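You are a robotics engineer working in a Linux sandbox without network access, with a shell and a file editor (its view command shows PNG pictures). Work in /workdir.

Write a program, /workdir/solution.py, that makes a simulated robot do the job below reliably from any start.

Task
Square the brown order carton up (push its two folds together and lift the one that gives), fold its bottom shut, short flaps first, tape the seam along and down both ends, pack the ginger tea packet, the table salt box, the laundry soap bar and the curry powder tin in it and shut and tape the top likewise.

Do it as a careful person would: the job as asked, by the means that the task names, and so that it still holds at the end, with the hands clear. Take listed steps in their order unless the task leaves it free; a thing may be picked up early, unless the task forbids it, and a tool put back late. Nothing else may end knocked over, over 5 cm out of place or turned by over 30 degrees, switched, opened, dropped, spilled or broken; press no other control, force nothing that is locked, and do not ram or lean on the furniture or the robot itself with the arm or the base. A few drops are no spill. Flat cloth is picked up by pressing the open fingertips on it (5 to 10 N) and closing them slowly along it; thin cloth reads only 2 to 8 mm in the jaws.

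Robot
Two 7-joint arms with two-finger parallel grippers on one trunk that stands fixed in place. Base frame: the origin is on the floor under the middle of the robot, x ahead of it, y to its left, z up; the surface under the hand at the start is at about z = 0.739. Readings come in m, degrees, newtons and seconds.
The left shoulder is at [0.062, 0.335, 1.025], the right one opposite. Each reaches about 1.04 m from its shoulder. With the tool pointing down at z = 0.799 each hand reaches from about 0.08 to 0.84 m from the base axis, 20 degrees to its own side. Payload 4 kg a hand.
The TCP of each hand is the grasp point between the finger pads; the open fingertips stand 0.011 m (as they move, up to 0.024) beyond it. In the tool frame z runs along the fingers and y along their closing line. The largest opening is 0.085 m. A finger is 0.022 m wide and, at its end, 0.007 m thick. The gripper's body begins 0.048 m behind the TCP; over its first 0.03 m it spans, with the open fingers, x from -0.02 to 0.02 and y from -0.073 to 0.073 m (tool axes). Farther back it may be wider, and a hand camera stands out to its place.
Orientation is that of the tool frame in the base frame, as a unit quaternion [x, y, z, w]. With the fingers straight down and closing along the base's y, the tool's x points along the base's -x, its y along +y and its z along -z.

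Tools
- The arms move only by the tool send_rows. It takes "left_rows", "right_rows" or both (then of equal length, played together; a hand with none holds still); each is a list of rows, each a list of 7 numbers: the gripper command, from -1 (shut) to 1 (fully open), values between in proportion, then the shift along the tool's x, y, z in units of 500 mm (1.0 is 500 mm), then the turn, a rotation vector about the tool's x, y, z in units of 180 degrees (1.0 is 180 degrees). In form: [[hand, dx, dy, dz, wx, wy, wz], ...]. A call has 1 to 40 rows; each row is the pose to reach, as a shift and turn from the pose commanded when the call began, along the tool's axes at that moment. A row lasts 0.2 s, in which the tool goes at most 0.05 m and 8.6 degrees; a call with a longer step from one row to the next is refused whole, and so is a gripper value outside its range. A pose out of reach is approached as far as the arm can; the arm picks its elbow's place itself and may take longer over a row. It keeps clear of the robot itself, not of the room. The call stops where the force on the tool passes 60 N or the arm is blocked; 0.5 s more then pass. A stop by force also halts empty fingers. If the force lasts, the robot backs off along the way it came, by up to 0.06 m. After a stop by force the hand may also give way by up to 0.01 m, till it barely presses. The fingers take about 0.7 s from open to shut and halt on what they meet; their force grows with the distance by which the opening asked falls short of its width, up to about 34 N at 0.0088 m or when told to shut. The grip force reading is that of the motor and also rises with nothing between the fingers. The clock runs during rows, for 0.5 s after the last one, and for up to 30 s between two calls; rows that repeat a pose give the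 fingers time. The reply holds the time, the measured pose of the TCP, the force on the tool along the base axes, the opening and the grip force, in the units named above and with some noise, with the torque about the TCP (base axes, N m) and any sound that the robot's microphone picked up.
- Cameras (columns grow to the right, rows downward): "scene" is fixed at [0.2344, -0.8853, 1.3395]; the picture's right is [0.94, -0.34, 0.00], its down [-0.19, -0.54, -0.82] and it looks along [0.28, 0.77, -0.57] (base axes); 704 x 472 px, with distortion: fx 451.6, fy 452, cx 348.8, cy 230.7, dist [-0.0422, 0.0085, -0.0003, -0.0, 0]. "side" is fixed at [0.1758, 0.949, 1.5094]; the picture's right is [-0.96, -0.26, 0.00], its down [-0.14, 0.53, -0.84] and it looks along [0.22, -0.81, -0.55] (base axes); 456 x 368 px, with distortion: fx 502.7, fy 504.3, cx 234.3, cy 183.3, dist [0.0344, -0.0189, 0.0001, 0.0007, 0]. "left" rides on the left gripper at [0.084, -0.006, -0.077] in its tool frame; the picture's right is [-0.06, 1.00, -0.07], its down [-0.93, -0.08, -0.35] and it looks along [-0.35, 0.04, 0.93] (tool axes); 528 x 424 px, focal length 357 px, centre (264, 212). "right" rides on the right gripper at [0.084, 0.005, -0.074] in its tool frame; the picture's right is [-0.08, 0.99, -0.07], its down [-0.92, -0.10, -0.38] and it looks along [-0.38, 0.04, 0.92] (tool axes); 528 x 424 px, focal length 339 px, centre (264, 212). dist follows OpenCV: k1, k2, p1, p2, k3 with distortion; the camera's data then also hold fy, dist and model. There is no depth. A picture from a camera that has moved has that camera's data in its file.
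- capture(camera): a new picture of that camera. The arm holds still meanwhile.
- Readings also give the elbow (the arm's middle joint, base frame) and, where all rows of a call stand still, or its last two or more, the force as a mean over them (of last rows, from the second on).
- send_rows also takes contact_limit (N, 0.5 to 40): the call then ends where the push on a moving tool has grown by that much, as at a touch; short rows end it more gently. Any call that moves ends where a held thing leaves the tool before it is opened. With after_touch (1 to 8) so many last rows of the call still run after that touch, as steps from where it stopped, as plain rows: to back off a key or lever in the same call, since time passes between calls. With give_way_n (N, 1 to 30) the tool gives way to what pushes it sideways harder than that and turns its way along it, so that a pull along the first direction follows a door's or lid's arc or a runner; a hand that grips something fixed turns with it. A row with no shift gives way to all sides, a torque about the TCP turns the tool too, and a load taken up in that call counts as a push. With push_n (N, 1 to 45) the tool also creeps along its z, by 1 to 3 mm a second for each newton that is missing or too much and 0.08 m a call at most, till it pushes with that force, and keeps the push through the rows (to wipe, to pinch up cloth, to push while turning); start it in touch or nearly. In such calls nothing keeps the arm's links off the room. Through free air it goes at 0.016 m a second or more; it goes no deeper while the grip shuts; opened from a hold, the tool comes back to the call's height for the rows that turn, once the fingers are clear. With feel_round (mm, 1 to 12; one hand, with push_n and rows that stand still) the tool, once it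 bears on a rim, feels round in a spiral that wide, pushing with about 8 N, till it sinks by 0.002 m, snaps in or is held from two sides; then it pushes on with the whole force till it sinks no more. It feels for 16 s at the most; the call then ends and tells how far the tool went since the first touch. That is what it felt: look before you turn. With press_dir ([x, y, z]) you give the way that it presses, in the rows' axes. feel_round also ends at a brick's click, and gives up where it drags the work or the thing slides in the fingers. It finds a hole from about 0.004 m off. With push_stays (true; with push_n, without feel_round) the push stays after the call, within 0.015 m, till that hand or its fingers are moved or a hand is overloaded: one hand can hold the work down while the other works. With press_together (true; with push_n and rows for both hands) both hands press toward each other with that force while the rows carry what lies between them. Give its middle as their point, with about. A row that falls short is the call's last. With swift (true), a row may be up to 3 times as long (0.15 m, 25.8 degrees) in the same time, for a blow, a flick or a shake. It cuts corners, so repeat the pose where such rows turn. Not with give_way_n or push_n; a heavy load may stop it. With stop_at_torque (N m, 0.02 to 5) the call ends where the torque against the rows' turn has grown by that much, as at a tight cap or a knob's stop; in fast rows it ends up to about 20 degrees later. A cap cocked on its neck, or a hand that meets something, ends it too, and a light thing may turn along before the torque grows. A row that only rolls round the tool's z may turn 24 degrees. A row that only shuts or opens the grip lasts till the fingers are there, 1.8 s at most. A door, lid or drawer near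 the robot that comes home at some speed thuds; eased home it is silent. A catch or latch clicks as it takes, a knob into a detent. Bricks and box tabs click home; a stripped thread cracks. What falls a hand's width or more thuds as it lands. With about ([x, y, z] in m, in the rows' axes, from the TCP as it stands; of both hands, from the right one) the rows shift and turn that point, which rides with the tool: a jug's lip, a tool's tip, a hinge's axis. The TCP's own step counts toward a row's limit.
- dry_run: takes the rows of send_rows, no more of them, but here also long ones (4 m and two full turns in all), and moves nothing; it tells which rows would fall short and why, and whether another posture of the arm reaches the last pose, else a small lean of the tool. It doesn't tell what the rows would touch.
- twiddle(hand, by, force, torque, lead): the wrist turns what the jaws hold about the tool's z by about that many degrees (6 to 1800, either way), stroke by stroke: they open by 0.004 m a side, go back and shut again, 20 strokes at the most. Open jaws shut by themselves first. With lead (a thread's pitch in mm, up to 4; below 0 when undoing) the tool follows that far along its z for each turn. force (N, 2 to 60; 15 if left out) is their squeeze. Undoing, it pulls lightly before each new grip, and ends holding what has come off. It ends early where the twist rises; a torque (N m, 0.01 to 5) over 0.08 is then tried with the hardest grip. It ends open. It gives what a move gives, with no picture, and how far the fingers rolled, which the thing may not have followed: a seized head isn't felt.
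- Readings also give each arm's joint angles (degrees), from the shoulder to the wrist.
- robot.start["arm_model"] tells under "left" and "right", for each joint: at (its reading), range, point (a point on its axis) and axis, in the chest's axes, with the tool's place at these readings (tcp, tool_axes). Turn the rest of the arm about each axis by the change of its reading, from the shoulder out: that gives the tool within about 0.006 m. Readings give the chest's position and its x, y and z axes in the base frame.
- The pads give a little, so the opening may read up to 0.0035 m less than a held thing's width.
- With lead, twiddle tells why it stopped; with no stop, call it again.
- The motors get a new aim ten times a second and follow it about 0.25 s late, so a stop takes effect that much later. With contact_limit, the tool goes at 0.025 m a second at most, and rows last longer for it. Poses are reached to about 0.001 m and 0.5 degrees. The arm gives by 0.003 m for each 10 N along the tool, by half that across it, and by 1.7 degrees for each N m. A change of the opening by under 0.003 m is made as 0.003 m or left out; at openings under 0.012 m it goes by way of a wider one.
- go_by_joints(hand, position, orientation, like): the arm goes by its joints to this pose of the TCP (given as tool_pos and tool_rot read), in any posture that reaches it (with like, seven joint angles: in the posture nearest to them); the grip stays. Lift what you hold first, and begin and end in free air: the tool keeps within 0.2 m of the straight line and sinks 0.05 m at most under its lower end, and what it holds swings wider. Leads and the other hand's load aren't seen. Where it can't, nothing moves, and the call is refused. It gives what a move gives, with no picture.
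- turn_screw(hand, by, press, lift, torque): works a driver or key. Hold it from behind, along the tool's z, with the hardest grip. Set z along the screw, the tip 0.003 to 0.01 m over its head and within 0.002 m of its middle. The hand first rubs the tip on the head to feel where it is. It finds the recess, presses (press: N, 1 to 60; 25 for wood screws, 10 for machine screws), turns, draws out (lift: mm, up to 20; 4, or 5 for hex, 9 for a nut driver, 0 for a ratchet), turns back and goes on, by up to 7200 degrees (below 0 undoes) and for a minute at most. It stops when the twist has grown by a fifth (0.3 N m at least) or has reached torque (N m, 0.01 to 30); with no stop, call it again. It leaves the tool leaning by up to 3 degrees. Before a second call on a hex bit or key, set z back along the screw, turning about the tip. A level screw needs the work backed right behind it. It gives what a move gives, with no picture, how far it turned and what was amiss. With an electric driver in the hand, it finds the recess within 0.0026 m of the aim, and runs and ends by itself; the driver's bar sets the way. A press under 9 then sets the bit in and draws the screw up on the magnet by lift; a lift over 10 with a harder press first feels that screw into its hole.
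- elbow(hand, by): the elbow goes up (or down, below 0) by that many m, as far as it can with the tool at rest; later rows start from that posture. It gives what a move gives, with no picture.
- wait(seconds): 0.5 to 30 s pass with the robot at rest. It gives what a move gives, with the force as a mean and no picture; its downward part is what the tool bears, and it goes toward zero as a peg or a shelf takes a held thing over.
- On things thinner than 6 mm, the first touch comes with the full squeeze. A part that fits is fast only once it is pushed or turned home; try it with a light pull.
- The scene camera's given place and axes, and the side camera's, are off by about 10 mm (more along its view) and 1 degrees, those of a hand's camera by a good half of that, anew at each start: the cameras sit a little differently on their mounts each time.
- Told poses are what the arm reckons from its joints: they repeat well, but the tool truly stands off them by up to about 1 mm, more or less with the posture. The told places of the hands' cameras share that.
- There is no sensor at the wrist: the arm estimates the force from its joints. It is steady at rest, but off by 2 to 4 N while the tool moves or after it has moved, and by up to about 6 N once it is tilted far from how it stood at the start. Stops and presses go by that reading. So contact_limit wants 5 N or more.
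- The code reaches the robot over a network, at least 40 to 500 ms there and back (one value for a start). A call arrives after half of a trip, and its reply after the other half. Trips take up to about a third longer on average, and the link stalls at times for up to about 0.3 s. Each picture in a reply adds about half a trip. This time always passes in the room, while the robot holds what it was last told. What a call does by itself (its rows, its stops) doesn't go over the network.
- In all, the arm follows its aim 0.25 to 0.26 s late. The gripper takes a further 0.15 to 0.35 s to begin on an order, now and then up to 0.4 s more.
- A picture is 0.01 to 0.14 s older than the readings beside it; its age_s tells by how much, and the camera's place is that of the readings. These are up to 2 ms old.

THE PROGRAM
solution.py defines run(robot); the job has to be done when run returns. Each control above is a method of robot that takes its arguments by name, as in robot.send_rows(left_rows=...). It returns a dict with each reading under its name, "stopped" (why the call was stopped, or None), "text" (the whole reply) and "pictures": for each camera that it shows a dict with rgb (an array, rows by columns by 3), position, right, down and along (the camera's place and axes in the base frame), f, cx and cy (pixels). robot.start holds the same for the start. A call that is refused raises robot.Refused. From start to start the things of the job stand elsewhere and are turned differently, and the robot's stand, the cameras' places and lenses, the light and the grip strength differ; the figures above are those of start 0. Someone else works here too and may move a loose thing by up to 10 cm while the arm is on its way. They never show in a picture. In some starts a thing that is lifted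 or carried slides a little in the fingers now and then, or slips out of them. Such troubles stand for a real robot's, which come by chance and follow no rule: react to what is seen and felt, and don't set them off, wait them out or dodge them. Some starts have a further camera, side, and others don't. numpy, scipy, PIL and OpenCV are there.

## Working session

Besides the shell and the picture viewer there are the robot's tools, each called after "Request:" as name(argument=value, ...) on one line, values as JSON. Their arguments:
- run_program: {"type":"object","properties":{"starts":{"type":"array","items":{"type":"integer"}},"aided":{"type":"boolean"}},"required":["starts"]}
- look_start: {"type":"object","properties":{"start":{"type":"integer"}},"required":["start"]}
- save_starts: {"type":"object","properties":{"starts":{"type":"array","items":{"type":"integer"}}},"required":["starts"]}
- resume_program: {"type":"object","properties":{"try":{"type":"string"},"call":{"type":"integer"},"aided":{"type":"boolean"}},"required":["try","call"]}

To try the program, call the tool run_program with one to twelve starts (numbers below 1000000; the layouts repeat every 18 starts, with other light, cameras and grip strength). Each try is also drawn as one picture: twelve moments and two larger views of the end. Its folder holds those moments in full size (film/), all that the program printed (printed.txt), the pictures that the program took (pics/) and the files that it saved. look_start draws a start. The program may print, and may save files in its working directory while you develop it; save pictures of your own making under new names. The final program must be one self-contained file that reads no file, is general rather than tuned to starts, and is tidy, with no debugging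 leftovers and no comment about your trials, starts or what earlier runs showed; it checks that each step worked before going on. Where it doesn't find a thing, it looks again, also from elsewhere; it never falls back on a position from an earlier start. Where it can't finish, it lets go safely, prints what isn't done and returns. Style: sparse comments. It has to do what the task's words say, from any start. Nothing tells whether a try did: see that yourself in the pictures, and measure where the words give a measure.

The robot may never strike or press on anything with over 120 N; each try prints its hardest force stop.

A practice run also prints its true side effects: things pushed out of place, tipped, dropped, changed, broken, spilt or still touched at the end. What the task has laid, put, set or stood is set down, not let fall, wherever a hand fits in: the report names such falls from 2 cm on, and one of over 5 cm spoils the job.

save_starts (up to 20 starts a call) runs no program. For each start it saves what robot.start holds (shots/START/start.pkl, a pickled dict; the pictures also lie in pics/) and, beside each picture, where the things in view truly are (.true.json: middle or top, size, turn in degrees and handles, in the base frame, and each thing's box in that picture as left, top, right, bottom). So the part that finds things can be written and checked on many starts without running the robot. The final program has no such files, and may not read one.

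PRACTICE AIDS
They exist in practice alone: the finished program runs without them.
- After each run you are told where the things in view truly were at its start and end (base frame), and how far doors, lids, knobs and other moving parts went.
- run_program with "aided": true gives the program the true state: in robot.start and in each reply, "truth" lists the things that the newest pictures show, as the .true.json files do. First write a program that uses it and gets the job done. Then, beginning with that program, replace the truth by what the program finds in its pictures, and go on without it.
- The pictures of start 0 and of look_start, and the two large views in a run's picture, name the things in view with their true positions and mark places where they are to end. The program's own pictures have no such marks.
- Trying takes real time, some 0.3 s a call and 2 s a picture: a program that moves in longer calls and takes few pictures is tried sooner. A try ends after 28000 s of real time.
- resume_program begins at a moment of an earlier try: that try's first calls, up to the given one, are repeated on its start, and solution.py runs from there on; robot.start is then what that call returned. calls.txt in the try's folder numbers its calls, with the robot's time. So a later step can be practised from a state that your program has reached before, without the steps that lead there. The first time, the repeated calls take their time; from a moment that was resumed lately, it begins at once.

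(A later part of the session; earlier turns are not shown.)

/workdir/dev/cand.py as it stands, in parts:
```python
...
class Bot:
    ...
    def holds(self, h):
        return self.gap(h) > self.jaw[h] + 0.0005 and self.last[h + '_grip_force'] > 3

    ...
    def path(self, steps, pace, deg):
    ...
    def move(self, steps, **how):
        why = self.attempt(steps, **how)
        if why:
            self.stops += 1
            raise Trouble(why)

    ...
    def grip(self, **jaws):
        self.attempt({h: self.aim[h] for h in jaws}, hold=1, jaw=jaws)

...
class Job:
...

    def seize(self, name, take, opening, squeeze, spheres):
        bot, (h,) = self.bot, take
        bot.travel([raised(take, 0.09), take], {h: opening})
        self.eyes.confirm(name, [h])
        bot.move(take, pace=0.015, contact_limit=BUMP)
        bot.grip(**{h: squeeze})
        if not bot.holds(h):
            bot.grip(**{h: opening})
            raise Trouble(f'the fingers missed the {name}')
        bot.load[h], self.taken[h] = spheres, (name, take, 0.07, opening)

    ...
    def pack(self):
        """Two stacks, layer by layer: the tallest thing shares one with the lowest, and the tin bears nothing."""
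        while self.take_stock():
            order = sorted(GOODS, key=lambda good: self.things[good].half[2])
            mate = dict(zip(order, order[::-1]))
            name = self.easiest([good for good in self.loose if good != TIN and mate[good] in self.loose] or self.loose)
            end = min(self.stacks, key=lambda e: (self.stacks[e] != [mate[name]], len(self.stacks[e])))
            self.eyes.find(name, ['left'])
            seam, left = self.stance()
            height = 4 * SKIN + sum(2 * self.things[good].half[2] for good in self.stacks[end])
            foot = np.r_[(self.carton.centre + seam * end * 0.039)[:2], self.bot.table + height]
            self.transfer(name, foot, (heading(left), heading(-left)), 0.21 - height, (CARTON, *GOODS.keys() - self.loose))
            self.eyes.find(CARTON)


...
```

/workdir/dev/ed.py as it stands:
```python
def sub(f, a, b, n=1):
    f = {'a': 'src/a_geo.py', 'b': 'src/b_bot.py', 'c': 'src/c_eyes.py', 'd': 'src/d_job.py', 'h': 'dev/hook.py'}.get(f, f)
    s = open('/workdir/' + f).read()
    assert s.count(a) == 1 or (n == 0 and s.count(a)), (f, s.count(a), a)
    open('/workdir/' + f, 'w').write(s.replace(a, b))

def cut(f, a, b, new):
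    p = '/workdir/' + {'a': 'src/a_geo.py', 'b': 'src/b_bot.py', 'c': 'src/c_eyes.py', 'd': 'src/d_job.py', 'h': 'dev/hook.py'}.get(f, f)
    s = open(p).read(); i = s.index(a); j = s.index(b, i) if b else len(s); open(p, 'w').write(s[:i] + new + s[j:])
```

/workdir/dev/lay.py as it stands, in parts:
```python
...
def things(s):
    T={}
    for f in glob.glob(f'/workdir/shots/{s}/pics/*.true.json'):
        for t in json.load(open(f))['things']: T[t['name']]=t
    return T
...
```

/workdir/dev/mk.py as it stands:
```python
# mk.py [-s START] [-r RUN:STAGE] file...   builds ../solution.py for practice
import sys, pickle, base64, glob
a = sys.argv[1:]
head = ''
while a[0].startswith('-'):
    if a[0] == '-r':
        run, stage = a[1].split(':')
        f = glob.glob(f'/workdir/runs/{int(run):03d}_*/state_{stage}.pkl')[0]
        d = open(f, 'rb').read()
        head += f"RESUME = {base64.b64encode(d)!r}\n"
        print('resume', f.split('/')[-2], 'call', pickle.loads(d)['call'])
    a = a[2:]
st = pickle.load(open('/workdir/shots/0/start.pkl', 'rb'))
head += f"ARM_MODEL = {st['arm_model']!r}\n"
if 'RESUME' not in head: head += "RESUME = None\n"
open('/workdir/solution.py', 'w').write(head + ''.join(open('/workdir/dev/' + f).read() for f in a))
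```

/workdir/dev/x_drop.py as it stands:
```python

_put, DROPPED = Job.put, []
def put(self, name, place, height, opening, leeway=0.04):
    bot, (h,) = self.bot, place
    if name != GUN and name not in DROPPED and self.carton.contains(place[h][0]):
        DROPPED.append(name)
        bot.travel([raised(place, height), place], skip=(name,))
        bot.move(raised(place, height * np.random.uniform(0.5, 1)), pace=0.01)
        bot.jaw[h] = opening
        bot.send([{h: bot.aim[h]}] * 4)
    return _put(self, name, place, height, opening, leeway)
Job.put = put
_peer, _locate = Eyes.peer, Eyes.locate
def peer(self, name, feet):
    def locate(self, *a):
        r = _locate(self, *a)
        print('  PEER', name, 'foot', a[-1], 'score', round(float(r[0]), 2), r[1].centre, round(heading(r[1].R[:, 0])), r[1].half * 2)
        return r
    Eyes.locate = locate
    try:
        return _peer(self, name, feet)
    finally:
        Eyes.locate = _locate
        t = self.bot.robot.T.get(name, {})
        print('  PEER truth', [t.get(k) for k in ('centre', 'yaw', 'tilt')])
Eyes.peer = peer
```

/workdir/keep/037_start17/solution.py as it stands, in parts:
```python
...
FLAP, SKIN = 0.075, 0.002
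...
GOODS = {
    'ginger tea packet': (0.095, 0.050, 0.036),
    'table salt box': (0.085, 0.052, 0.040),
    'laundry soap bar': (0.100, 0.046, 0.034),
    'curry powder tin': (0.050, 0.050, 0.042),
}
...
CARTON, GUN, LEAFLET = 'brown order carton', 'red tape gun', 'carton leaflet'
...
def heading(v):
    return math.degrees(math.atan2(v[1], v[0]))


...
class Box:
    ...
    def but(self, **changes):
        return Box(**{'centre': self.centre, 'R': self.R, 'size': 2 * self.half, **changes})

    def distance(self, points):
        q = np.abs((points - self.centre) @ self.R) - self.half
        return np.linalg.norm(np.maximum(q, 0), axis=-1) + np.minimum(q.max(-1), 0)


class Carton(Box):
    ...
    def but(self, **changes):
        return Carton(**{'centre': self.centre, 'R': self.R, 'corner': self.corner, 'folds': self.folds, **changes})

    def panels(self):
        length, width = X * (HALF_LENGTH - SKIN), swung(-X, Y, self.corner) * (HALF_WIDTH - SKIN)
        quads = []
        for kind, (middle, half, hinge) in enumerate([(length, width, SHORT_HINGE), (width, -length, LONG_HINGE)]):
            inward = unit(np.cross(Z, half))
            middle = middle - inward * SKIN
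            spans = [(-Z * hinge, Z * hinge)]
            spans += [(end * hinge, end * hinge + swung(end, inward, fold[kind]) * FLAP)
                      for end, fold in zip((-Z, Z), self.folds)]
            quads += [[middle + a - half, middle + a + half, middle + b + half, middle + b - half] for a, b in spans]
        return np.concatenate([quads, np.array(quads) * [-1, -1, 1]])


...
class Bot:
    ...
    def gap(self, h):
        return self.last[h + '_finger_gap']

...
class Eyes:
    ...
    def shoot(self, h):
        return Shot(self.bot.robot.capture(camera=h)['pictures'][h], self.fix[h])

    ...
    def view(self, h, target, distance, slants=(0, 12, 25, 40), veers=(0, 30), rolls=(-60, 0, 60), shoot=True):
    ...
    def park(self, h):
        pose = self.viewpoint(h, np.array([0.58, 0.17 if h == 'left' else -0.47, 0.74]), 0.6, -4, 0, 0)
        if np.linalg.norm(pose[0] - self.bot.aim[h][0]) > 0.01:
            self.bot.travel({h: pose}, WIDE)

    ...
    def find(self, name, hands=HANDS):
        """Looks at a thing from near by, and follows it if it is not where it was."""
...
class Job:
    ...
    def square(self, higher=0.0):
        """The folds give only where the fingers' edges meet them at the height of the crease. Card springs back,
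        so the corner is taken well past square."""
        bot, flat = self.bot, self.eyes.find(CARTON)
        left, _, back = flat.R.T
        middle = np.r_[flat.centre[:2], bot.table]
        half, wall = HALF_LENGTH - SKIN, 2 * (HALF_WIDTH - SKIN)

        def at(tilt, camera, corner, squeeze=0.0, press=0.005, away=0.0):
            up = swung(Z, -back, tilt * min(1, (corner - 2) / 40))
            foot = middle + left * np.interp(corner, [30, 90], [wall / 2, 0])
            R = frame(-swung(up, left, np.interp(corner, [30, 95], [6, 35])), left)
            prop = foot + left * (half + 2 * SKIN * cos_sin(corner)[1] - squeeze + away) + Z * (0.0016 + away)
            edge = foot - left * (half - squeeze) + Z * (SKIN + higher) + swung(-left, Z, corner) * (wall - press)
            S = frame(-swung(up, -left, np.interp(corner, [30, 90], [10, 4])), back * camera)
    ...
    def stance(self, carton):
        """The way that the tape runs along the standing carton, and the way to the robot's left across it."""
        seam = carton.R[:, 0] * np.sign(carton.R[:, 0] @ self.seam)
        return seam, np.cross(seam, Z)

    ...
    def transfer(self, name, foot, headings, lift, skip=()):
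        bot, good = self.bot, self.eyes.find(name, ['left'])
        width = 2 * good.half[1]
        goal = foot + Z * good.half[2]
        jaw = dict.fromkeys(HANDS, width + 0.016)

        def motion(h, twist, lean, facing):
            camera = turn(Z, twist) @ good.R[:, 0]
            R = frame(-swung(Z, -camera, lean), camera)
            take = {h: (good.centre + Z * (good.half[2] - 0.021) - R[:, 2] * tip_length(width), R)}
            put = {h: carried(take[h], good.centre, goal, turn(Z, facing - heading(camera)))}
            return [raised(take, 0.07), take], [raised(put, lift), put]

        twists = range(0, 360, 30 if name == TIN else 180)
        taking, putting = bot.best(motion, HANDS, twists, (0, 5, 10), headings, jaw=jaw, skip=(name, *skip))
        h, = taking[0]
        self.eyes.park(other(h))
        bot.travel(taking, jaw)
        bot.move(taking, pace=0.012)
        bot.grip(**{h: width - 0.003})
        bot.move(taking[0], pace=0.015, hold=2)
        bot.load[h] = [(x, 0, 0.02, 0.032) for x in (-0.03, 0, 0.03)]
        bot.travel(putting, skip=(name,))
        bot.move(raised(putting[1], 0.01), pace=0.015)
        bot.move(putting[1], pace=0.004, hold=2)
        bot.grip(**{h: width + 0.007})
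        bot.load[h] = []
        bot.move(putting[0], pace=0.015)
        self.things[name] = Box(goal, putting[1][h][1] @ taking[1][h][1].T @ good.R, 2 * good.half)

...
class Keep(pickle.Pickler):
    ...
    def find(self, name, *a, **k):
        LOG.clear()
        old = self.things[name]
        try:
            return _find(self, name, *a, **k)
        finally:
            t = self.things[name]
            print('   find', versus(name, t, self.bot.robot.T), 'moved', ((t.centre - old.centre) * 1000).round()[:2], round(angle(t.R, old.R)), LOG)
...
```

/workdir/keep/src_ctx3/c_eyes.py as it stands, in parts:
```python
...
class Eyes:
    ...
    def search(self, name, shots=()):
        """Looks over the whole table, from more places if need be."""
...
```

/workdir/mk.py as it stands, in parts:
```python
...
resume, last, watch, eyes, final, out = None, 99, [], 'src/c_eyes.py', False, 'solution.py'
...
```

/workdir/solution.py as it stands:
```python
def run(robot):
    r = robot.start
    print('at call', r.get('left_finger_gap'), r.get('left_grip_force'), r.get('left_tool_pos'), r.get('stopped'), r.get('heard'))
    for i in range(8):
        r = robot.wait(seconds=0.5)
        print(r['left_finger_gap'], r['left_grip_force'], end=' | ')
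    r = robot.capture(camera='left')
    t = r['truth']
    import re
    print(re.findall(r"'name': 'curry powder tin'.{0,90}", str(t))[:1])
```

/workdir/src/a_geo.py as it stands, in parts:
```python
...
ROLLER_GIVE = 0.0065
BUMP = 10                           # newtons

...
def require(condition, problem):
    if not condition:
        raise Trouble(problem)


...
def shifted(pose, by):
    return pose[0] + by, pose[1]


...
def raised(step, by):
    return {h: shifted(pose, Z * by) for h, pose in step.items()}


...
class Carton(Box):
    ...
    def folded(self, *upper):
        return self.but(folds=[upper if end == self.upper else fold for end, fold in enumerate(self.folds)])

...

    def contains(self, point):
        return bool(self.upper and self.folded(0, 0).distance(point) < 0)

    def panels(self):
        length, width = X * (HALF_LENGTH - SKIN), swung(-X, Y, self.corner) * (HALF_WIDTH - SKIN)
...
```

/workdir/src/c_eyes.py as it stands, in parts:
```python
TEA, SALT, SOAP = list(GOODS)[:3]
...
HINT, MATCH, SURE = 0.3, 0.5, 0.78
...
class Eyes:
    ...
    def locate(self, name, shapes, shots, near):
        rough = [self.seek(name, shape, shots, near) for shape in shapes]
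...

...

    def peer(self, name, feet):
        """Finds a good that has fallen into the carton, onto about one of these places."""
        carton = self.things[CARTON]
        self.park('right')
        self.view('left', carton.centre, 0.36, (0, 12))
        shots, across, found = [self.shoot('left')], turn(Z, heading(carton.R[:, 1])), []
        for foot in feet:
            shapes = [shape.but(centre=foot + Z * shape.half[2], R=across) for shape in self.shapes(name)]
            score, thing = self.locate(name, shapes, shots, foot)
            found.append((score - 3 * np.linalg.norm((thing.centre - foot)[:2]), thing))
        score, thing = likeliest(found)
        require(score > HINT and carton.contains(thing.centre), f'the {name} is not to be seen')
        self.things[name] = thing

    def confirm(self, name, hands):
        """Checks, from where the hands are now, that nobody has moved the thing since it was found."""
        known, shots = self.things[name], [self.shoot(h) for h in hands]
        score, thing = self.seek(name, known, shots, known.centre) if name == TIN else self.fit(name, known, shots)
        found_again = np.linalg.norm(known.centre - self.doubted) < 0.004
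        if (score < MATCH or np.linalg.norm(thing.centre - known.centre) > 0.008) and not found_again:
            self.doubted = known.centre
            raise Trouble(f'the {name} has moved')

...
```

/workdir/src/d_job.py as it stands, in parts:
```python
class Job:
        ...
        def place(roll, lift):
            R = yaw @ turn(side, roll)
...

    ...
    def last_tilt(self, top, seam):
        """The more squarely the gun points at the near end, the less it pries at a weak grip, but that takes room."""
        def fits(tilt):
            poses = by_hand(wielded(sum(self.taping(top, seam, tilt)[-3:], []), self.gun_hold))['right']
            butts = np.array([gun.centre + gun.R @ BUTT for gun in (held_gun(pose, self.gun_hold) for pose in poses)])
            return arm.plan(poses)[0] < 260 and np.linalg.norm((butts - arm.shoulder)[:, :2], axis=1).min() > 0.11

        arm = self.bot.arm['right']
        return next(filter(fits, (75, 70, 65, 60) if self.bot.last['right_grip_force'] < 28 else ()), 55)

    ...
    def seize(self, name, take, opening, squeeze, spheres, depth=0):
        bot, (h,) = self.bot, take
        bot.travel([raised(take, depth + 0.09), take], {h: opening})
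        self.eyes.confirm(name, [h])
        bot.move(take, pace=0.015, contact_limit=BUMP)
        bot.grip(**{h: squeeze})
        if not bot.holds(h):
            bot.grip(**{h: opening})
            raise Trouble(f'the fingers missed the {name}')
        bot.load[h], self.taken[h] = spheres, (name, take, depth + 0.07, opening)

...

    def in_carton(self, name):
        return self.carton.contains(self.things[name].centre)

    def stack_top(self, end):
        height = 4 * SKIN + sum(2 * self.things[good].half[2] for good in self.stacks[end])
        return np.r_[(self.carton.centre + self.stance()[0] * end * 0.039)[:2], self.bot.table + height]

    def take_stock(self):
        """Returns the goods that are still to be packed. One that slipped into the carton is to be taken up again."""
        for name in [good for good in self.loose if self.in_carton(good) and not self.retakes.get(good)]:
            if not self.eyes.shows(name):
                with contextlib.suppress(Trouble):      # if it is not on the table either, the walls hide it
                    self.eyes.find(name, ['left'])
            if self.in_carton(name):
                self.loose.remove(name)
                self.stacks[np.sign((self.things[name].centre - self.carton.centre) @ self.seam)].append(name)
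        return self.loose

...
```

```bash
cd /workdir
python3 - <<'EOF'
import glob,re,collections
S=collections.defaultdict(list); E=collections.defaultdict(list)
for f in sorted(glob.glob('runs/0[5-9]*/**/log.txt',recursive=True)):
    L=open(f).read().split('\n')
    for i,l in enumerate(L):
        m=re.search(r'seize:bot.grip\(\*\*\{h: squeeze.*\|(\w) .*gap(\d+) g(\d+)',l)
        if m:
            p=re.search(r'gap(\d+) g(\d+)',L[i-1])
            if p: S[(int(p[1]),m[1])].append((int(m[2]),int(m[3])))
        m=re.search(r'(let_go|put):bot.grip.*\|(\w) .*gap(\d+) g(\d+)',l)
        if m: E[int(m[3])].append(int(m[4]))
for k in sorted(S): print(k, len(S[k]), sorted(collections.Counter(S[k]).items()))
print({k:collections.Counter(v) for k,v in sorted(E.items())})
EOF
grep -n "holds(" src/*.py; grep -h -c "lost what" runs/09[06]_*/printed.txt runs/08[347]_*/printed.txt | tr '\n' ' '; grep -h "missed the" runs/09[06]_*/printed.txt runs/08[347]_*/printed.txt | sort | uniq -c
```

```text
(45, 'r') 12 [((22, 21), 1), ((22, 22), 8), ((22, 35), 1), ((22, 36), 1), ((30, 34), 1)]
(50, 'r') 93 [((22, 20), 12), ((22, 21), 1), ((22, 22), 15), ((22, 23), 5), ((22, 26), 3), ((22, 27), 6), ((22, 28), 2), ((22, 29), 7), ((22, 30), 3), ((22, 31), 2), ((22, 32), 1), ((22, 33), 2), ((22, 34), 2), ((22, 35), 5), ((22, 36), 6), ((22, 38), 1), ((22, 39), 2), ((22, 40), 1), ((22, 41), 4), ((22, 42), 5), ((22, 43), 4), ((22, 44), 3), ((22, 45), 1)]
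(54, 'r') 1 [((37, 0), 1)]
(60, 'l') 65 [((46, 5), 6), ((46, 6), 4), ((46, 16), 11), ((46, 17), 14), ((46, 18), 13), ((46, 19), 7), ((46, 20), 10)]
(60, 'r') 12 [((46, 6), 5), ((46, 17), 2), ((46, 18), 4), ((46, 20), 1)]
(62, 'l') 1 [((47, 14), 1)]
(64, 'l') 104 [((47, 0), 3), ((49, 3), 1), ((49, 4), 1), ((49, 8), 1), ((49, 10), 1), ((49, 11), 1), ((49, 12), 1), ((49, 13), 2), ((49, 14), 1), ((49, 15), 1), ((49, 19), 2), ((49, 21), 1), ((50, 4), 6), ((50, 5), 5), ((50, 6), 4), ((50, 7), 7), ((50, 8), 10), ((50, 9), 5), ((50, 10), 2), ((50, 11), 1), ((50, 16), 2), ((50, 17), 16), ((50, 18), 12), ((50, 19), 7), ((50, 20), 6), ((50, 21), 5)]
(64, 'r') 32 [((49, 13), 1), ((50, 4), 1), ((50, 5), 5), ((50, 6), 4), ((50, 7), 3), ((50, 8), 11), ((50, 9), 2), ((50, 10), 1), ((50, 17), 2), ((50, 18), 1), ((50, 21), 1)]
(66, 'l') 49 [((51, 8), 3), ((51, 9), 1), ((51, 11), 1), ((51, 12), 1), ((51, 15), 2), ((52, 4), 1), ((52, 5), 5), ((52, 6), 3), ((52, 7), 5), ((52, 8), 9), ((52, 9), 8), ((52, 10), 4), ((52, 11), 4), ((52, 13), 1), ((52, 14), 1)]
(66, 'r') 23 [((51, 5), 2), ((51, 6), 2), ((51, 13), 1), ((51, 14), 2), ((52, 6), 2), ((52, 7), 2), ((52, 9), 5), ((52, 10), 3), ((52, 14), 3), ((52, 15), 1)]
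{45: Counter({0: 10}), 46: Counter({0: 2}), 50: Counter({0: 89}), 51: Counter({0: 16}), 53: Counter({0: 15}), 54: Counter({0: 62}), 57: Counter({0: 107}), 58: Counter({0: 30}), 59: Counter({0: 44}), 60: Counter({0: 28, 1: 1}), 85: Counter({0: 1})}
src/b_bot.py:31:    def holds(self, h):
src/b_bot.py:102:            if self.load[h] and not self.holds(h):
src/d_job.py:671:        if not bot.holds(h):
0 0 2 1 1 0 1 0 0 1 0 0 0 2 0 0 0 2 0 0 0 0 0 0 0 0 0 0 0 0 1 0 0 0 0 0 0 0 0 0 3 0 0 0 0 0 1 0       4 Setback: the fingers missed the curry powder tin
```

```bash
cd /workdir && cp -r src keep/src_retake && cp keep/src_v5/*.py src/ && cat > /tmp/e.py <<'EOF'
exec(open('dev/ed.py').read())
sub('a', '''    def panels(self):''', '''    def contains(self, point):
        return self.folded(0, 0).distance(point) < 0

    def panels(self):''')
sub('b', '''    def holds(self, h):
        return self.gap(h) > self.jaw[h] + 0.0005 and self.last[h + '_grip_force'] > 3
''', '''    def squeeze(self, h):
        return self.last[h + '_grip_force']

    def holds(self, h):
        return self.gap(h) > self.jaw[h] + (0.0005 if self.squeeze(h) > 1.5 else 0.0015)
''')
sub('c', '''    def confirm(self, name, hands):''', '''    def peer(self, name, feet):
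        """Finds a good that has fallen into the carton, at the height of one of these places."""
        carton = self.things[CARTON]
        self.park('right')
        self.view('left', carton.centre, 0.36, (0, 12))
        self.latest = [self.shoot('left')]
        shapes = [shape.but(centre=foot + Z * shape.half[2]) for foot in feet for shape in self.shapes(name)]
        score, thing = self.locate(name, shapes, self.latest, carton.centre)
        require(score > SURE and carton.contains(thing.centre), f'the {name} is not to be seen')
        self.things[name] = thing

    def confirm(self, name, hands):''')
sub('d', "self.bot.last['right_grip_force'] < 28", "self.bot.squeeze('right') < 28")
sub('d', '''    def seize(self, name, take, opening, squeeze, spheres):''', '''    def seize(self, name, take, opening, closed, spheres):''')
sub('d', '''        bot.grip(**{h: squeeze})
''', '''        bot.grip(**{h: closed})
        if closed and bot.squeeze(h) < FIRM:
            bot.grip(**{h: closed - 0.0032})
''')
sub('a', '''BUMP = 10                           # newtons''', '''BUMP, FIRM = 10, 6                  # newtons''')
cut('d', '    def in_carton(self, name):', '    def take_stock(self):', '''    def in_carton(self, name):
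        return self.carton.contains(self.things[name].centre)

    def stack_top(self, end):
        height = 4 * SKIN + sum(2 * self.things[good].half[2] for good in self.stacks[end])
        return np.r_[(self.carton.centre + self.stance()[0] * end * 0.039)[:2], self.bot.table + height]

''')
cut('d', '''            end = min(self.stacks, key=lambda e:''', '''            self.eyes.find(CARTON)


def run''', '''            try:
                self.eyes.find(name, ['left'])
            except Trouble:
                self.eyes.peer(name, map(self.stack_top, self.stacks))
                continue
            foot = self.stack_top(min(self.stacks, key=lambda end: (self.stacks[end] != [mate[name]], len(self.stacks[end]))))
            _, left = self.stance()
            self.transfer(name, foot, (heading(left), heading(-left)), self.bot.table + 0.21 - foot[2],
                          (CARTON, *GOODS.keys() - self.loose))
''')
EOF
python3 /tmp/e.py; diff -r keep/src_v5 src | head -90; ./mk.py -f && python3 dev/lint.py; awk 'length>128' solution.py | wc -l
for f in runs/09[06]_*/printed.txt runs/08[347]_*/printed.txt; do grep -H Setback $f | sed 's/runs.//; s/.printed.txt:Setback//' | cut -c1-120; done
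```

```text
diff -r keep/src_v5/a_geo.py src/a_geo.py
54c54
< BUMP = 10                           # newtons
---
> BUMP, FIRM = 10, 6                  # newtons
218a219,221
> 
>     def contains(self, point):
>         return self.folded(0, 0).distance(point) < 0
diff -r keep/src_v5/b_bot.py src/b_bot.py
30a31,33
>     def squeeze(self, h):
>         return self.last[h + '_grip_force']
> 
32c35
<         return self.gap(h) > self.jaw[h] + 0.0005 and self.last[h + '_grip_force'] > 3
---
>         return self.gap(h) > self.jaw[h] + (0.0005 if self.squeeze(h) > 1.5 else 0.0015)
diff -r keep/src_v5/c_eyes.py src/c_eyes.py
363a364,374
>     def peer(self, name, feet):
>         """Finds a good that has fallen into the carton, at the height of one of these places."""
>         carton = self.things[CARTON]
>         self.park('right')
>         self.view('left', carton.centre, 0.36, (0, 12))
>         self.latest = [self.shoot('left')]
>         shapes = [shape.but(centre=foot + Z * shape.half[2]) for foot in feet for shape in self.shapes(name)]
>         score, thing = self.locate(name, shapes, self.latest, carton.centre)
>         require(score > SURE and carton.contains(thing.centre), f'the {name} is not to be seen')
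>         self.things[name] = thing
> 
diff -r keep/src_v5/d_job.py src/d_job.py
441c441
<         return next(filter(fits, (75, 70, 65, 60) if self.bot.last['right_grip_force'] < 28 else ()), 55)
---
>         return next(filter(fits, (75, 70, 65, 60) if self.bot.squeeze('right') < 28 else ()), 55)
663c663
<     def seize(self, name, take, opening, squeeze, spheres):
---
>     def seize(self, name, take, opening, closed, spheres):
668c668,670
<         bot.grip(**{h: squeeze})
---
>         bot.grip(**{h: closed})
>         if closed and bot.squeeze(h) < FIRM:
>             bot.grip(**{h: closed - 0.0032})
729c731,735
<         return self.carton.folded(0, 0).distance(self.things[name].centre) < 0
---
>         return self.carton.contains(self.things[name].centre)
> 
>     def stack_top(self, end):
>         height = 4 * SKIN + sum(2 * self.things[good].half[2] for good in self.stacks[end])
>         return np.r_[(self.carton.centre + self.stance()[0] * end * 0.039)[:2], self.bot.table + height]
748,753c754,762
<             end = min(self.stacks, key=lambda e: (self.stacks[e] != [mate[name]], len(self.stacks[e])))
<             self.eyes.find(name, ['left'])
<             seam, left = self.stance()
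<             height = 4 * SKIN + sum(2 * self.things[good].half[2] for good in self.stacks[end])
<             foot = np.r_[(self.carton.centre + seam * end * 0.039)[:2], self.bot.table + height]
<             self.transfer(name, foot, (heading(left), heading(-left)), 0.21 - height, (CARTON, *GOODS.keys() - self.loose))
---
>             try:
>                 self.eyes.find(name, ['left'])
>             except Trouble:
>                 self.eyes.peer(name, map(self.stack_top, self.stacks))
>                 continue
>             foot = self.stack_top(min(self.stacks, key=lambda end: (self.stacks[end] != [mate[name]], len(self.stacks[end]))))
>             _, left = self.stance()
>             self.transfer(name, foot, (heading(left), heading(-left)), self.bot.table + 0.21 - foot[2],
>                           (CARTON, *GOODS.keys() - self.loose))
0
090_start3054: the left hand cannot get there: it found no way there; nothing moved
090_start3056: the left hand lost what it held
090_start3056: the left hand lost what it held
090_start3057: the left hand lost what it held
090_start3058: the right hand lost what it held
090_start3059: the left hand cannot get there: it found no way there; nothing moved
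090_start3059: the left hand cannot get there: it found no way there; nothing moved
090_start3059: the left hand cannot get there: it found no way there; nothing moved
090_start3059: the left hand cannot get there: it found no way there; nothing moved
090_start3059: the left hand cannot get there: it found no way there; nothing moved
090_start3060: something is in the way of the laundry soap bar
090_start3060: the right hand lost what it held
090_start3063: the right hand lost what it held
090_start3063: the red tape gun is not to be seen
090_start3063: the red tape gun is not to be seen
090_start3063: the red tape gun is not to be seen
090_start3063: the red tape gun is not to be seen
090_start3063: the red tape gun is not to be seen
096_start3067: the left hand lost what it held
096_start3067: the fingers missed the curry powder tin
096_start3067: the right hand lost what it held
096_start3071: the left hand lost what it held
096_start3071: the left hand lost what it held
083_start3018: the fingers missed the curry powder tin
083_start3020: the fingers missed the curry powder tin
084_start3026: the right hand lost what it held
084_start3026: the right hand fell short
084_start3026: the right hand cannot get there: it found no way there; nothing moved
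084_start3026: the right hand cannot get there: it found no way there; nothing moved
084_start3026: the right hand cannot get there: it found no way there; nothing moved
084_start3026: the right hand cannot get there: it found no way there; nothing moved
084_start3026: trying again did not help
084_start3026: the right hand cannot get there: it found no way there; nothing moved
084_start3026: the right hand cannot get there: it found no way there; nothing moved
084_start3026: the right hand cannot get there: it found no way there; nothing moved
084_start3026: the right hand cannot get there: it found no way there; nothing moved
084_start3026: the right hand cannot get there: it found no way there; nothing moved
084_start3026: trying again did not help
084_start3026: the right hand cannot get there: it found no way there; nothing moved
084_start3026: the right hand cannot get there: it found no way there; nothing moved
084_start3026: the right hand cannot get there: it found no way there; nothing moved
084_start3026: the right hand cannot get there: it found no way there; nothing moved
084_start3026: the right hand cannot get there: it found no way there; nothing moved
084_start3026: trying again did not help
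084_start3026: the right hand cannot get there: it found no way there; nothing moved
084_start3026: the right hand cannot get there: it found no way there; nothing moved
084_start3026: the right hand cannot get there: it found no way there; nothing moved
084_start3026: the right hand cannot get there: it found no way there; nothing moved
084_start3026: the right hand cannot get there: it found no way there; nothing moved
084_start3026: trying again did not help
084_start3027: the fingers missed the curry powder tin
084_start3030: the left hand cannot get there: it found no way there; nothing moved
087_start3044: the left hand fell short
087_start3044: the left hand fell short
087_start3044: the left hand fell short
087_start3044: the left hand fell short
087_start3044: the left hand fell short
087_start3046: the left hand lost what it held
087_start3046: the left hand lost what it held
087_start3046: the left hand lost what it held
087_start3052: the left hand lost what it held
```

```bash
cd /workdir && python3 - <<'EOF'
import glob,re
for f in sorted(glob.glob('runs/0[5-9]*/**/log.txt',recursive=True)):
    L=open(f).read().split('\n')
    for i,l in enumerate(L):
        if re.search(r'seize:bot.grip\(\*\*\{h: squeeze.*gap(47 g0|49 g3)',l):
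            print('##',f.split('/')[1])
            for k in range(max(0,i-9),min(len(L),i+22)):
                if 'curry' in L[k] or k in (i-1,i) or 'Setback' in L[k]: print(L[k][:170])
EOF
python3 - <<'EOF'
import glob,os
for r in ('096_start3067','083_start3018','083_start3020','084_start3027'):
    calls=[l.split() for l in open(f'/workdir/runs/{r}/calls.txt')]
    caps=[int(c[0]) for c in calls if c[-1]=='capture']
    pics=sorted(os.path.basename(p) for p in glob.glob(f'/workdir/runs/{r}/pics/*.png') if not os.path.basename(p).startswith('000'))
    P=dict(zip(caps,pics)); T=[0]+[float(c[1]) for c in calls]
    for c in caps:
        if c+4<len(T) and all(calls[c+k][-1]=='send_rows' for k in range(4)):
            d=[round(T[c+k+1]-T[c+k],1) for k in range(4)]
            if 4<d[0]<5 and 'left' in P[c]: print(r,c,P[c],d)
EOF
```

```text
## 063_start211
   find 327 s97 curry powd err [ 1.1 -0.3 -0.1] dy10.0 moved [0. 0.] 0
   confirm 330 curry powd s98
331 950s seize:bot.move(take, pace=0.015, contact   |l F[0 2 0] gap64 g0  
332 952s seize:bot.grip(**{h: squeeze})   |l F[0 2 0] gap47 g0  
Setback: the fingers missed the curry powder tin
   find 344 s104 s94 curry powd err [ 2.1 -1.3 -0.1] dy13.0 moved [-88. -17.] 0
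   confirm 347 curry powd s105
## 075_start3011
   find 140 s83 curry powd err [ 0.9 -1.   0.4] dy-11.0 moved [1. 0.] 0
   confirm 142 curry powd s112
143 284s seize:bot.move(take, pace=0.015, contact   |l F[ 0  0 -2] gap64 g0  
144 286s seize:bot.grip(**{h: squeeze})   |l F[ 0  0 -2] gap47 g0  
Setback: the fingers missed the curry powder tin
   find 160 s98 s99 curry powd err [-0.1  0.   0.4] dy-10.0 moved [-3. 78.] 0
## 097_start3071
   find 83 s89 curry powd err [ 1.5 -0.2 -0.7] dy-33.0 moved [2. 0.] 0
   confirm 85 curry powd s128
86 198s seize:bot.move(take, pace=0.015, contact   |l F[ 0  0 -1] gap64 g0  
87 199s seize:bot.grip(**{h: squeeze})   |l F[ 0  0 -1] gap47 g0  
Setback: the fingers missed the curry powder tin
   find 98 s120 s91 curry powd err [ 0.5  0.8 -0.7] dy-36.0 moved [-75.  13.] 0
   confirm 101 curry powd s129
## 097_start3071
   find 461 s89 curry powd err [ 0.   1.  -0.1] dy-39.0 moved [-1.  1.] 0
   confirm 465 curry powd s89
466 1167s seize:bot.move(take, pace=0.015, contact   |l F[-1 -2  0] gap64 g0  
467 1173s seize:bot.grip(**{h: squeeze})   |l F[ 0 -1  0] gap49 g3  
Setback: the left hand lost what it held
  PEER curry powder tin foot [ 0.463 -0.148  0.832] score 0.98 [ 0.509 -0.136  0.853] -75 [0.05  0.05  0.042]
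  PEER curry powder tin foot [ 0.538 -0.129  0.79 ] score 0.92 [ 0.511 -0.135  0.811] -75 [0.05  0.05  0.042]
096_start3067 66 085_left.png [4.6, 1.5, 2.9, 1.9]
096_start3067 98 124_left.png [4.5, 1.7, 3.0, 1.9]
096_start3067 115 144_left.png [4.6, 1.7, 1.6, 1.9]
096_start3067 132 163_left.png [4.5, 1.8, 2.9, 3.6]
096_start3067 431 486_left.png [4.7, 1.9, 2.9, 3.8]
096_start3067 467 524_left.png [4.6, 1.7, 2.9, 5.1]
083_start3018 56 073_left.png [4.9, 0.9, 2.5, 2.4]
083_start3018 84 108_left.png [4.5, 5.9, 3.0, 3.2]
083_start3018 96 123_left.png [4.5, 1.5, 1.6, 1.9]
083_start3018 117 147_left.png [4.5, 6.0, 2.9, 2.2]
083_start3018 408 461_left.png [4.6, 1.5, 3.0, 4.8]
083_start3018 433 487_left.png [4.5, 6.1, 2.9, 5.4]
083_start3018 450 505_left.png [4.6, 1.0, 3.2, 2.3]
083_start3018 478 534_left.png [4.5, 6.0, 2.9, 4.8]
083_start3020 62 080_left.png [4.6, 1.6, 2.9, 2.7]
083_start3020 73 094_left.png [4.4, 1.5, 1.4, 1.8]
083_start3020 92 116_left.png [4.4, 5.8, 2.9, 2.7]
083_start3020 378 430_left.png [4.4, 5.8, 2.9, 5.6]
083_start3020 399 452_left.png [4.4, 1.4, 3.0, 6.2]
083_start3020 419 473_left.png [4.4, 5.8, 2.9, 5.2]
084_start3027 65 085_left.png [4.5, 2.0, 2.9, 2.8]
084_start3027 92 119_left.png [4.5, 1.7, 1.7, 1.9]
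084_start3027 110 140_left.png [4.5, 1.7, 2.9, 2.9]
084_start3027 373 427_left.png [4.5, 1.5, 2.9, 3.8]
```

```bash
cd /workdir && python3 - <<'EOF'
s=open('dev/x_drop.py').read()
s=s.replace("name not in DROPPED and","name in (SOAP, TEA) and name not in DROPPED and")
s=s.replace("bot.move(raised(place, height * np.random.uniform(0.5, 1)), pace=0.01)","bot.move({h: shifted(place[h], Z * height + self.stance()[1] * 0.088)}, pace=0.01)")
open('dev/x_flap.py','w').write(s)
EOF
grep -n "squeeze" dev/hook.py | head -3; ./mk.py -r 097_3071:11 -l 12 dev/x_flap.py
```

```text
resume /workdir/runs/097_start3071/state_11_350.pkl
```

Request:
resume_program(try="097_start3071", call=350, aided=true)

```text
start 3071: the program ran to its end; ended at 1273 s after 175 calls; force stops 0; side effects: order tea was dropped, not set down; order soap was dropped, not set down; ginger tea packet was let fall 17 cm into its place; laundry soap bar was let fall 20 cm into its place; picture: runs/100_start3071/film.png
truly, at the start (base frame, m): brown order carton middle [0.49, -0.207, 0.75], turned -96.0 degrees; ginger tea packet middle [0.584, 0.015, 0.766], turned -77.0 degrees; brown order carton inside top [0.446, -0.202, 0.827], turned -96.0 degrees; table salt box middle [0.495, 0.212, 0.768], turned -65.0 degrees; laundry soap bar middle [0.476, 0.084, 0.765], turned 134.0 degrees; curry powder tin middle [0.657, -0.037, 0.769], turned 33.0 degrees; brown order carton back top flap middle [0.562, -0.366, 0.759], turned to 0.0 degrees (shut 90.0, open 0.0); brown order carton back wall middle [0.474, -0.356, 0.759], turned to 178.0 degrees (shut 90.0, open 0.0); brown order carton front top flap middle [0.578, -0.217, 0.75], turned to 0.0 degrees (shut 90.0,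 open 0.0); brown order carton back bottom flap middle [0.385, -0.347, 0.759], turned to 0.0 degrees (shut 90.0, open 0.0); brown order carton left top flap middle [0.578, -0.186, 0.757], turned to 0.0 degrees (shut 90.0, open 0.0); brown order carton left wall middle [0.493, -0.177, 0.757], turned to 2.0 degrees (shut 90.0, open 0.0); brown order carton front bottom flap middle [0.402, -0.197, 0.75], turned to 0.0 degrees (shut 90.0, open 0.0); brown order carton left bottom flap middle [0.409, -0.168, 0.757], turned to 0.0 degrees (shut 90.0, open 0.0); carton leaflet middle [0.813, -0.23, 0.881], turned -95.0 degrees; red tape gun middle [0.446, -0.613, 0.777], turned 9.0 degrees
truly, at the end (base frame, m): brown order carton middle [0.483, -0.067, 0.801], turned 15.0 degrees; ginger tea packet middle [0.57, -0.173, 0.781], turned -156.0 degrees; brown order carton inside top [0.502, -0.141, 0.756], turned 15.0 degrees; table salt box middle [0.468, -0.15, 0.775], turned -75.0 degrees; laundry soap bar middle [0.528, -0.115, 0.772], turned 112.0 degrees; curry powder tin middle [0.542, -0.131, 0.81], turned 24.0 degrees; brown order carton front top flap middle [0.476, -0.042, 0.88], turned to -42.6 degrees (shut 90.0, open 0.0); brown order carton back top flap middle [0.532, -0.239, 0.88], turned to -42.1 degrees (shut 90.0, open 0.0); brown order carton left top flap middle [0.4, -0.169, 0.886], turned to -1.5 degrees (shut 90.0, open 0.0); brown order carton right top flap middle [0.608, -0.113, 0.886], turned to -1.4 degrees (shut 90.0, open 0.0); brown order carton back wall middle [0.525, -0.215, 0.801], turned to 91.2 degrees (shut 90.0, open 0.0); brown order carton left wall middle [0.401, -0.168, 0.801], turned to 88.8 degrees (shut 90.0, open 0.0);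 brown order carton right wall middle [0.607, -0.113, 0.801], turned to 88.8 degrees (shut 90.0, open 0.0); brown order carton left bottom flap middle [0.437, -0.158, 0.754], turned to 89.7 degrees (shut 90.0, open 0.0); brown order carton back bottom flap middle [0.515, -0.178, 0.75], turned to 90.0 degrees (shut 90.0, open 0.0); brown order carton front bottom flap middle [0.493, -0.104, 0.75], turned to 90.0 degrees (shut 90.0, open 0.0)
truly, parts that move: brown order carton back top flap turns from 90 (shut) to 0 (open) degrees: 0 at the start, -79 to 5.1 on the way, -42.1 at the end; brown order carton back wall turns from 90 (shut) to 0 (open) degrees: 178 at the start, 48.2 to 178 on the way, 91.2 at the end; brown order carton front top flap turns from 90 (shut) to 0 (open) degrees: 0 at the start, -79 to 1.4 on the way, -42.6 at the end; brown order carton back bottom flap turns from 90 (shut) to 0 (open) degrees: 0 at the start, 0 to 90.3 on the way, 90 at the end; brown order carton left top flap turns from 90 (shut) to 0 (open) degrees: 0 at the start, -1.5 to 0.1 on the way, -1.5 at the end; brown order carton left wall turns from 90 (shut) to 0 (open) degrees: 2 at the start, 2 to 131.8 on the way, 88.8 at the end; brown order carton front bottom flap turns from 90 (shut) to 0 (open) degrees: 0 at the start, 0 to 90.5 on the way, 90 at the end; brown order carton left bottom flap turns from 90 (shut) to 0 (open) degrees: 0 at the start, -0.2 to 93.8 on the way, 89.7 at the end
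reached 11 pack the goods setbacks 5
```

```bash
cd /workdir && cat $(find runs/100_start3071 -name log.txt) | grep -E "PEER|Setback|FAILED|seize:bot.grip|put:bot.att|=====" | cut -c1-170
```

```text
===== 11 pack the goods call 350 cpu 1
357 874s seize:bot.grip(**{h: closed})   |l F[ 0 -2  1] gap50 g5  
358 876s seize:bot.grip(**{h: closed - 0.0032})   |l F[ 0 -2  1] gap49 g10  
Setback: the left hand lost what it held
374 916s seize:bot.grip(**{h: closed})   |l F[ 1 -1  2] gap52 g5  
375 918s seize:bot.grip(**{h: closed - 0.0032})   |l F[ 1 -1  2] gap52 g11  
378 934s put:bot.attempt(raised(place, -0.001),   |l F[ 0 -2 -2] gap52 g11  
391 970s seize:bot.grip(**{h: closed})   |l F[1 0 0] gap46 g5  
392 971s seize:bot.grip(**{h: closed - 0.0032})   |l F[1 0 0] gap46 g19  
Setback: the left hand lost what it held
  PEER laundry soap bar foot [ 0.504 -0.14   0.799] score 0.94 [ 0.524 -0.115  0.773] 112 [0.1   0.046 0.034]
  PEER truth [[0.526, -0.115, 0.772], 112.0, 7]
439 1074s seize:bot.grip(**{h: closed})   |l F[ 0 -1  0] gap50 g3  
440 1076s seize:bot.grip(**{h: closed - 0.0032})   |l F[ 0 -1  0] gap49 g19  
Setback: the left hand lost what it held
454 1113s seize:bot.grip(**{h: closed})   |l F[ 0 -1  1] gap49 g4  
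455 1115s seize:bot.grip(**{h: closed - 0.0032})   |l F[-1 -1  1] gap49 g18  
458 1129s put:bot.attempt(raised(place, -0.001),   |l F[-1 -1  1] gap49 g18  
  PEER ginger tea packet foot [ 0.504 -0.14   0.799] score 0.68 [ 0.556 -0.17   0.821] 23 [0.095 0.036 0.05 ]
  PEER truth [[0.57, -0.173, 0.781], -156.0, 90]
Setback: the ginger tea packet is not to be seen
  PEER ginger tea packet foot [ 0.504 -0.14   0.799] score 0.71 [ 0.558 -0.165  0.814] 23 [0.095 0.05  0.036]
  PEER truth [[0.57, -0.173, 0.781], -156.0, 90]
Setback: the ginger tea packet is not to be seen
FAILED Traceback (most recent call last):
```

```bash
cd /workdir && ./mk.py -f && python3 dev/lint.py; awk 'length>128' solution.py | wc -l; cp solution.py keep/final_v6.py; rm -rf keep/src_v6; cp -r src keep/src_v6
```

```text
0
```

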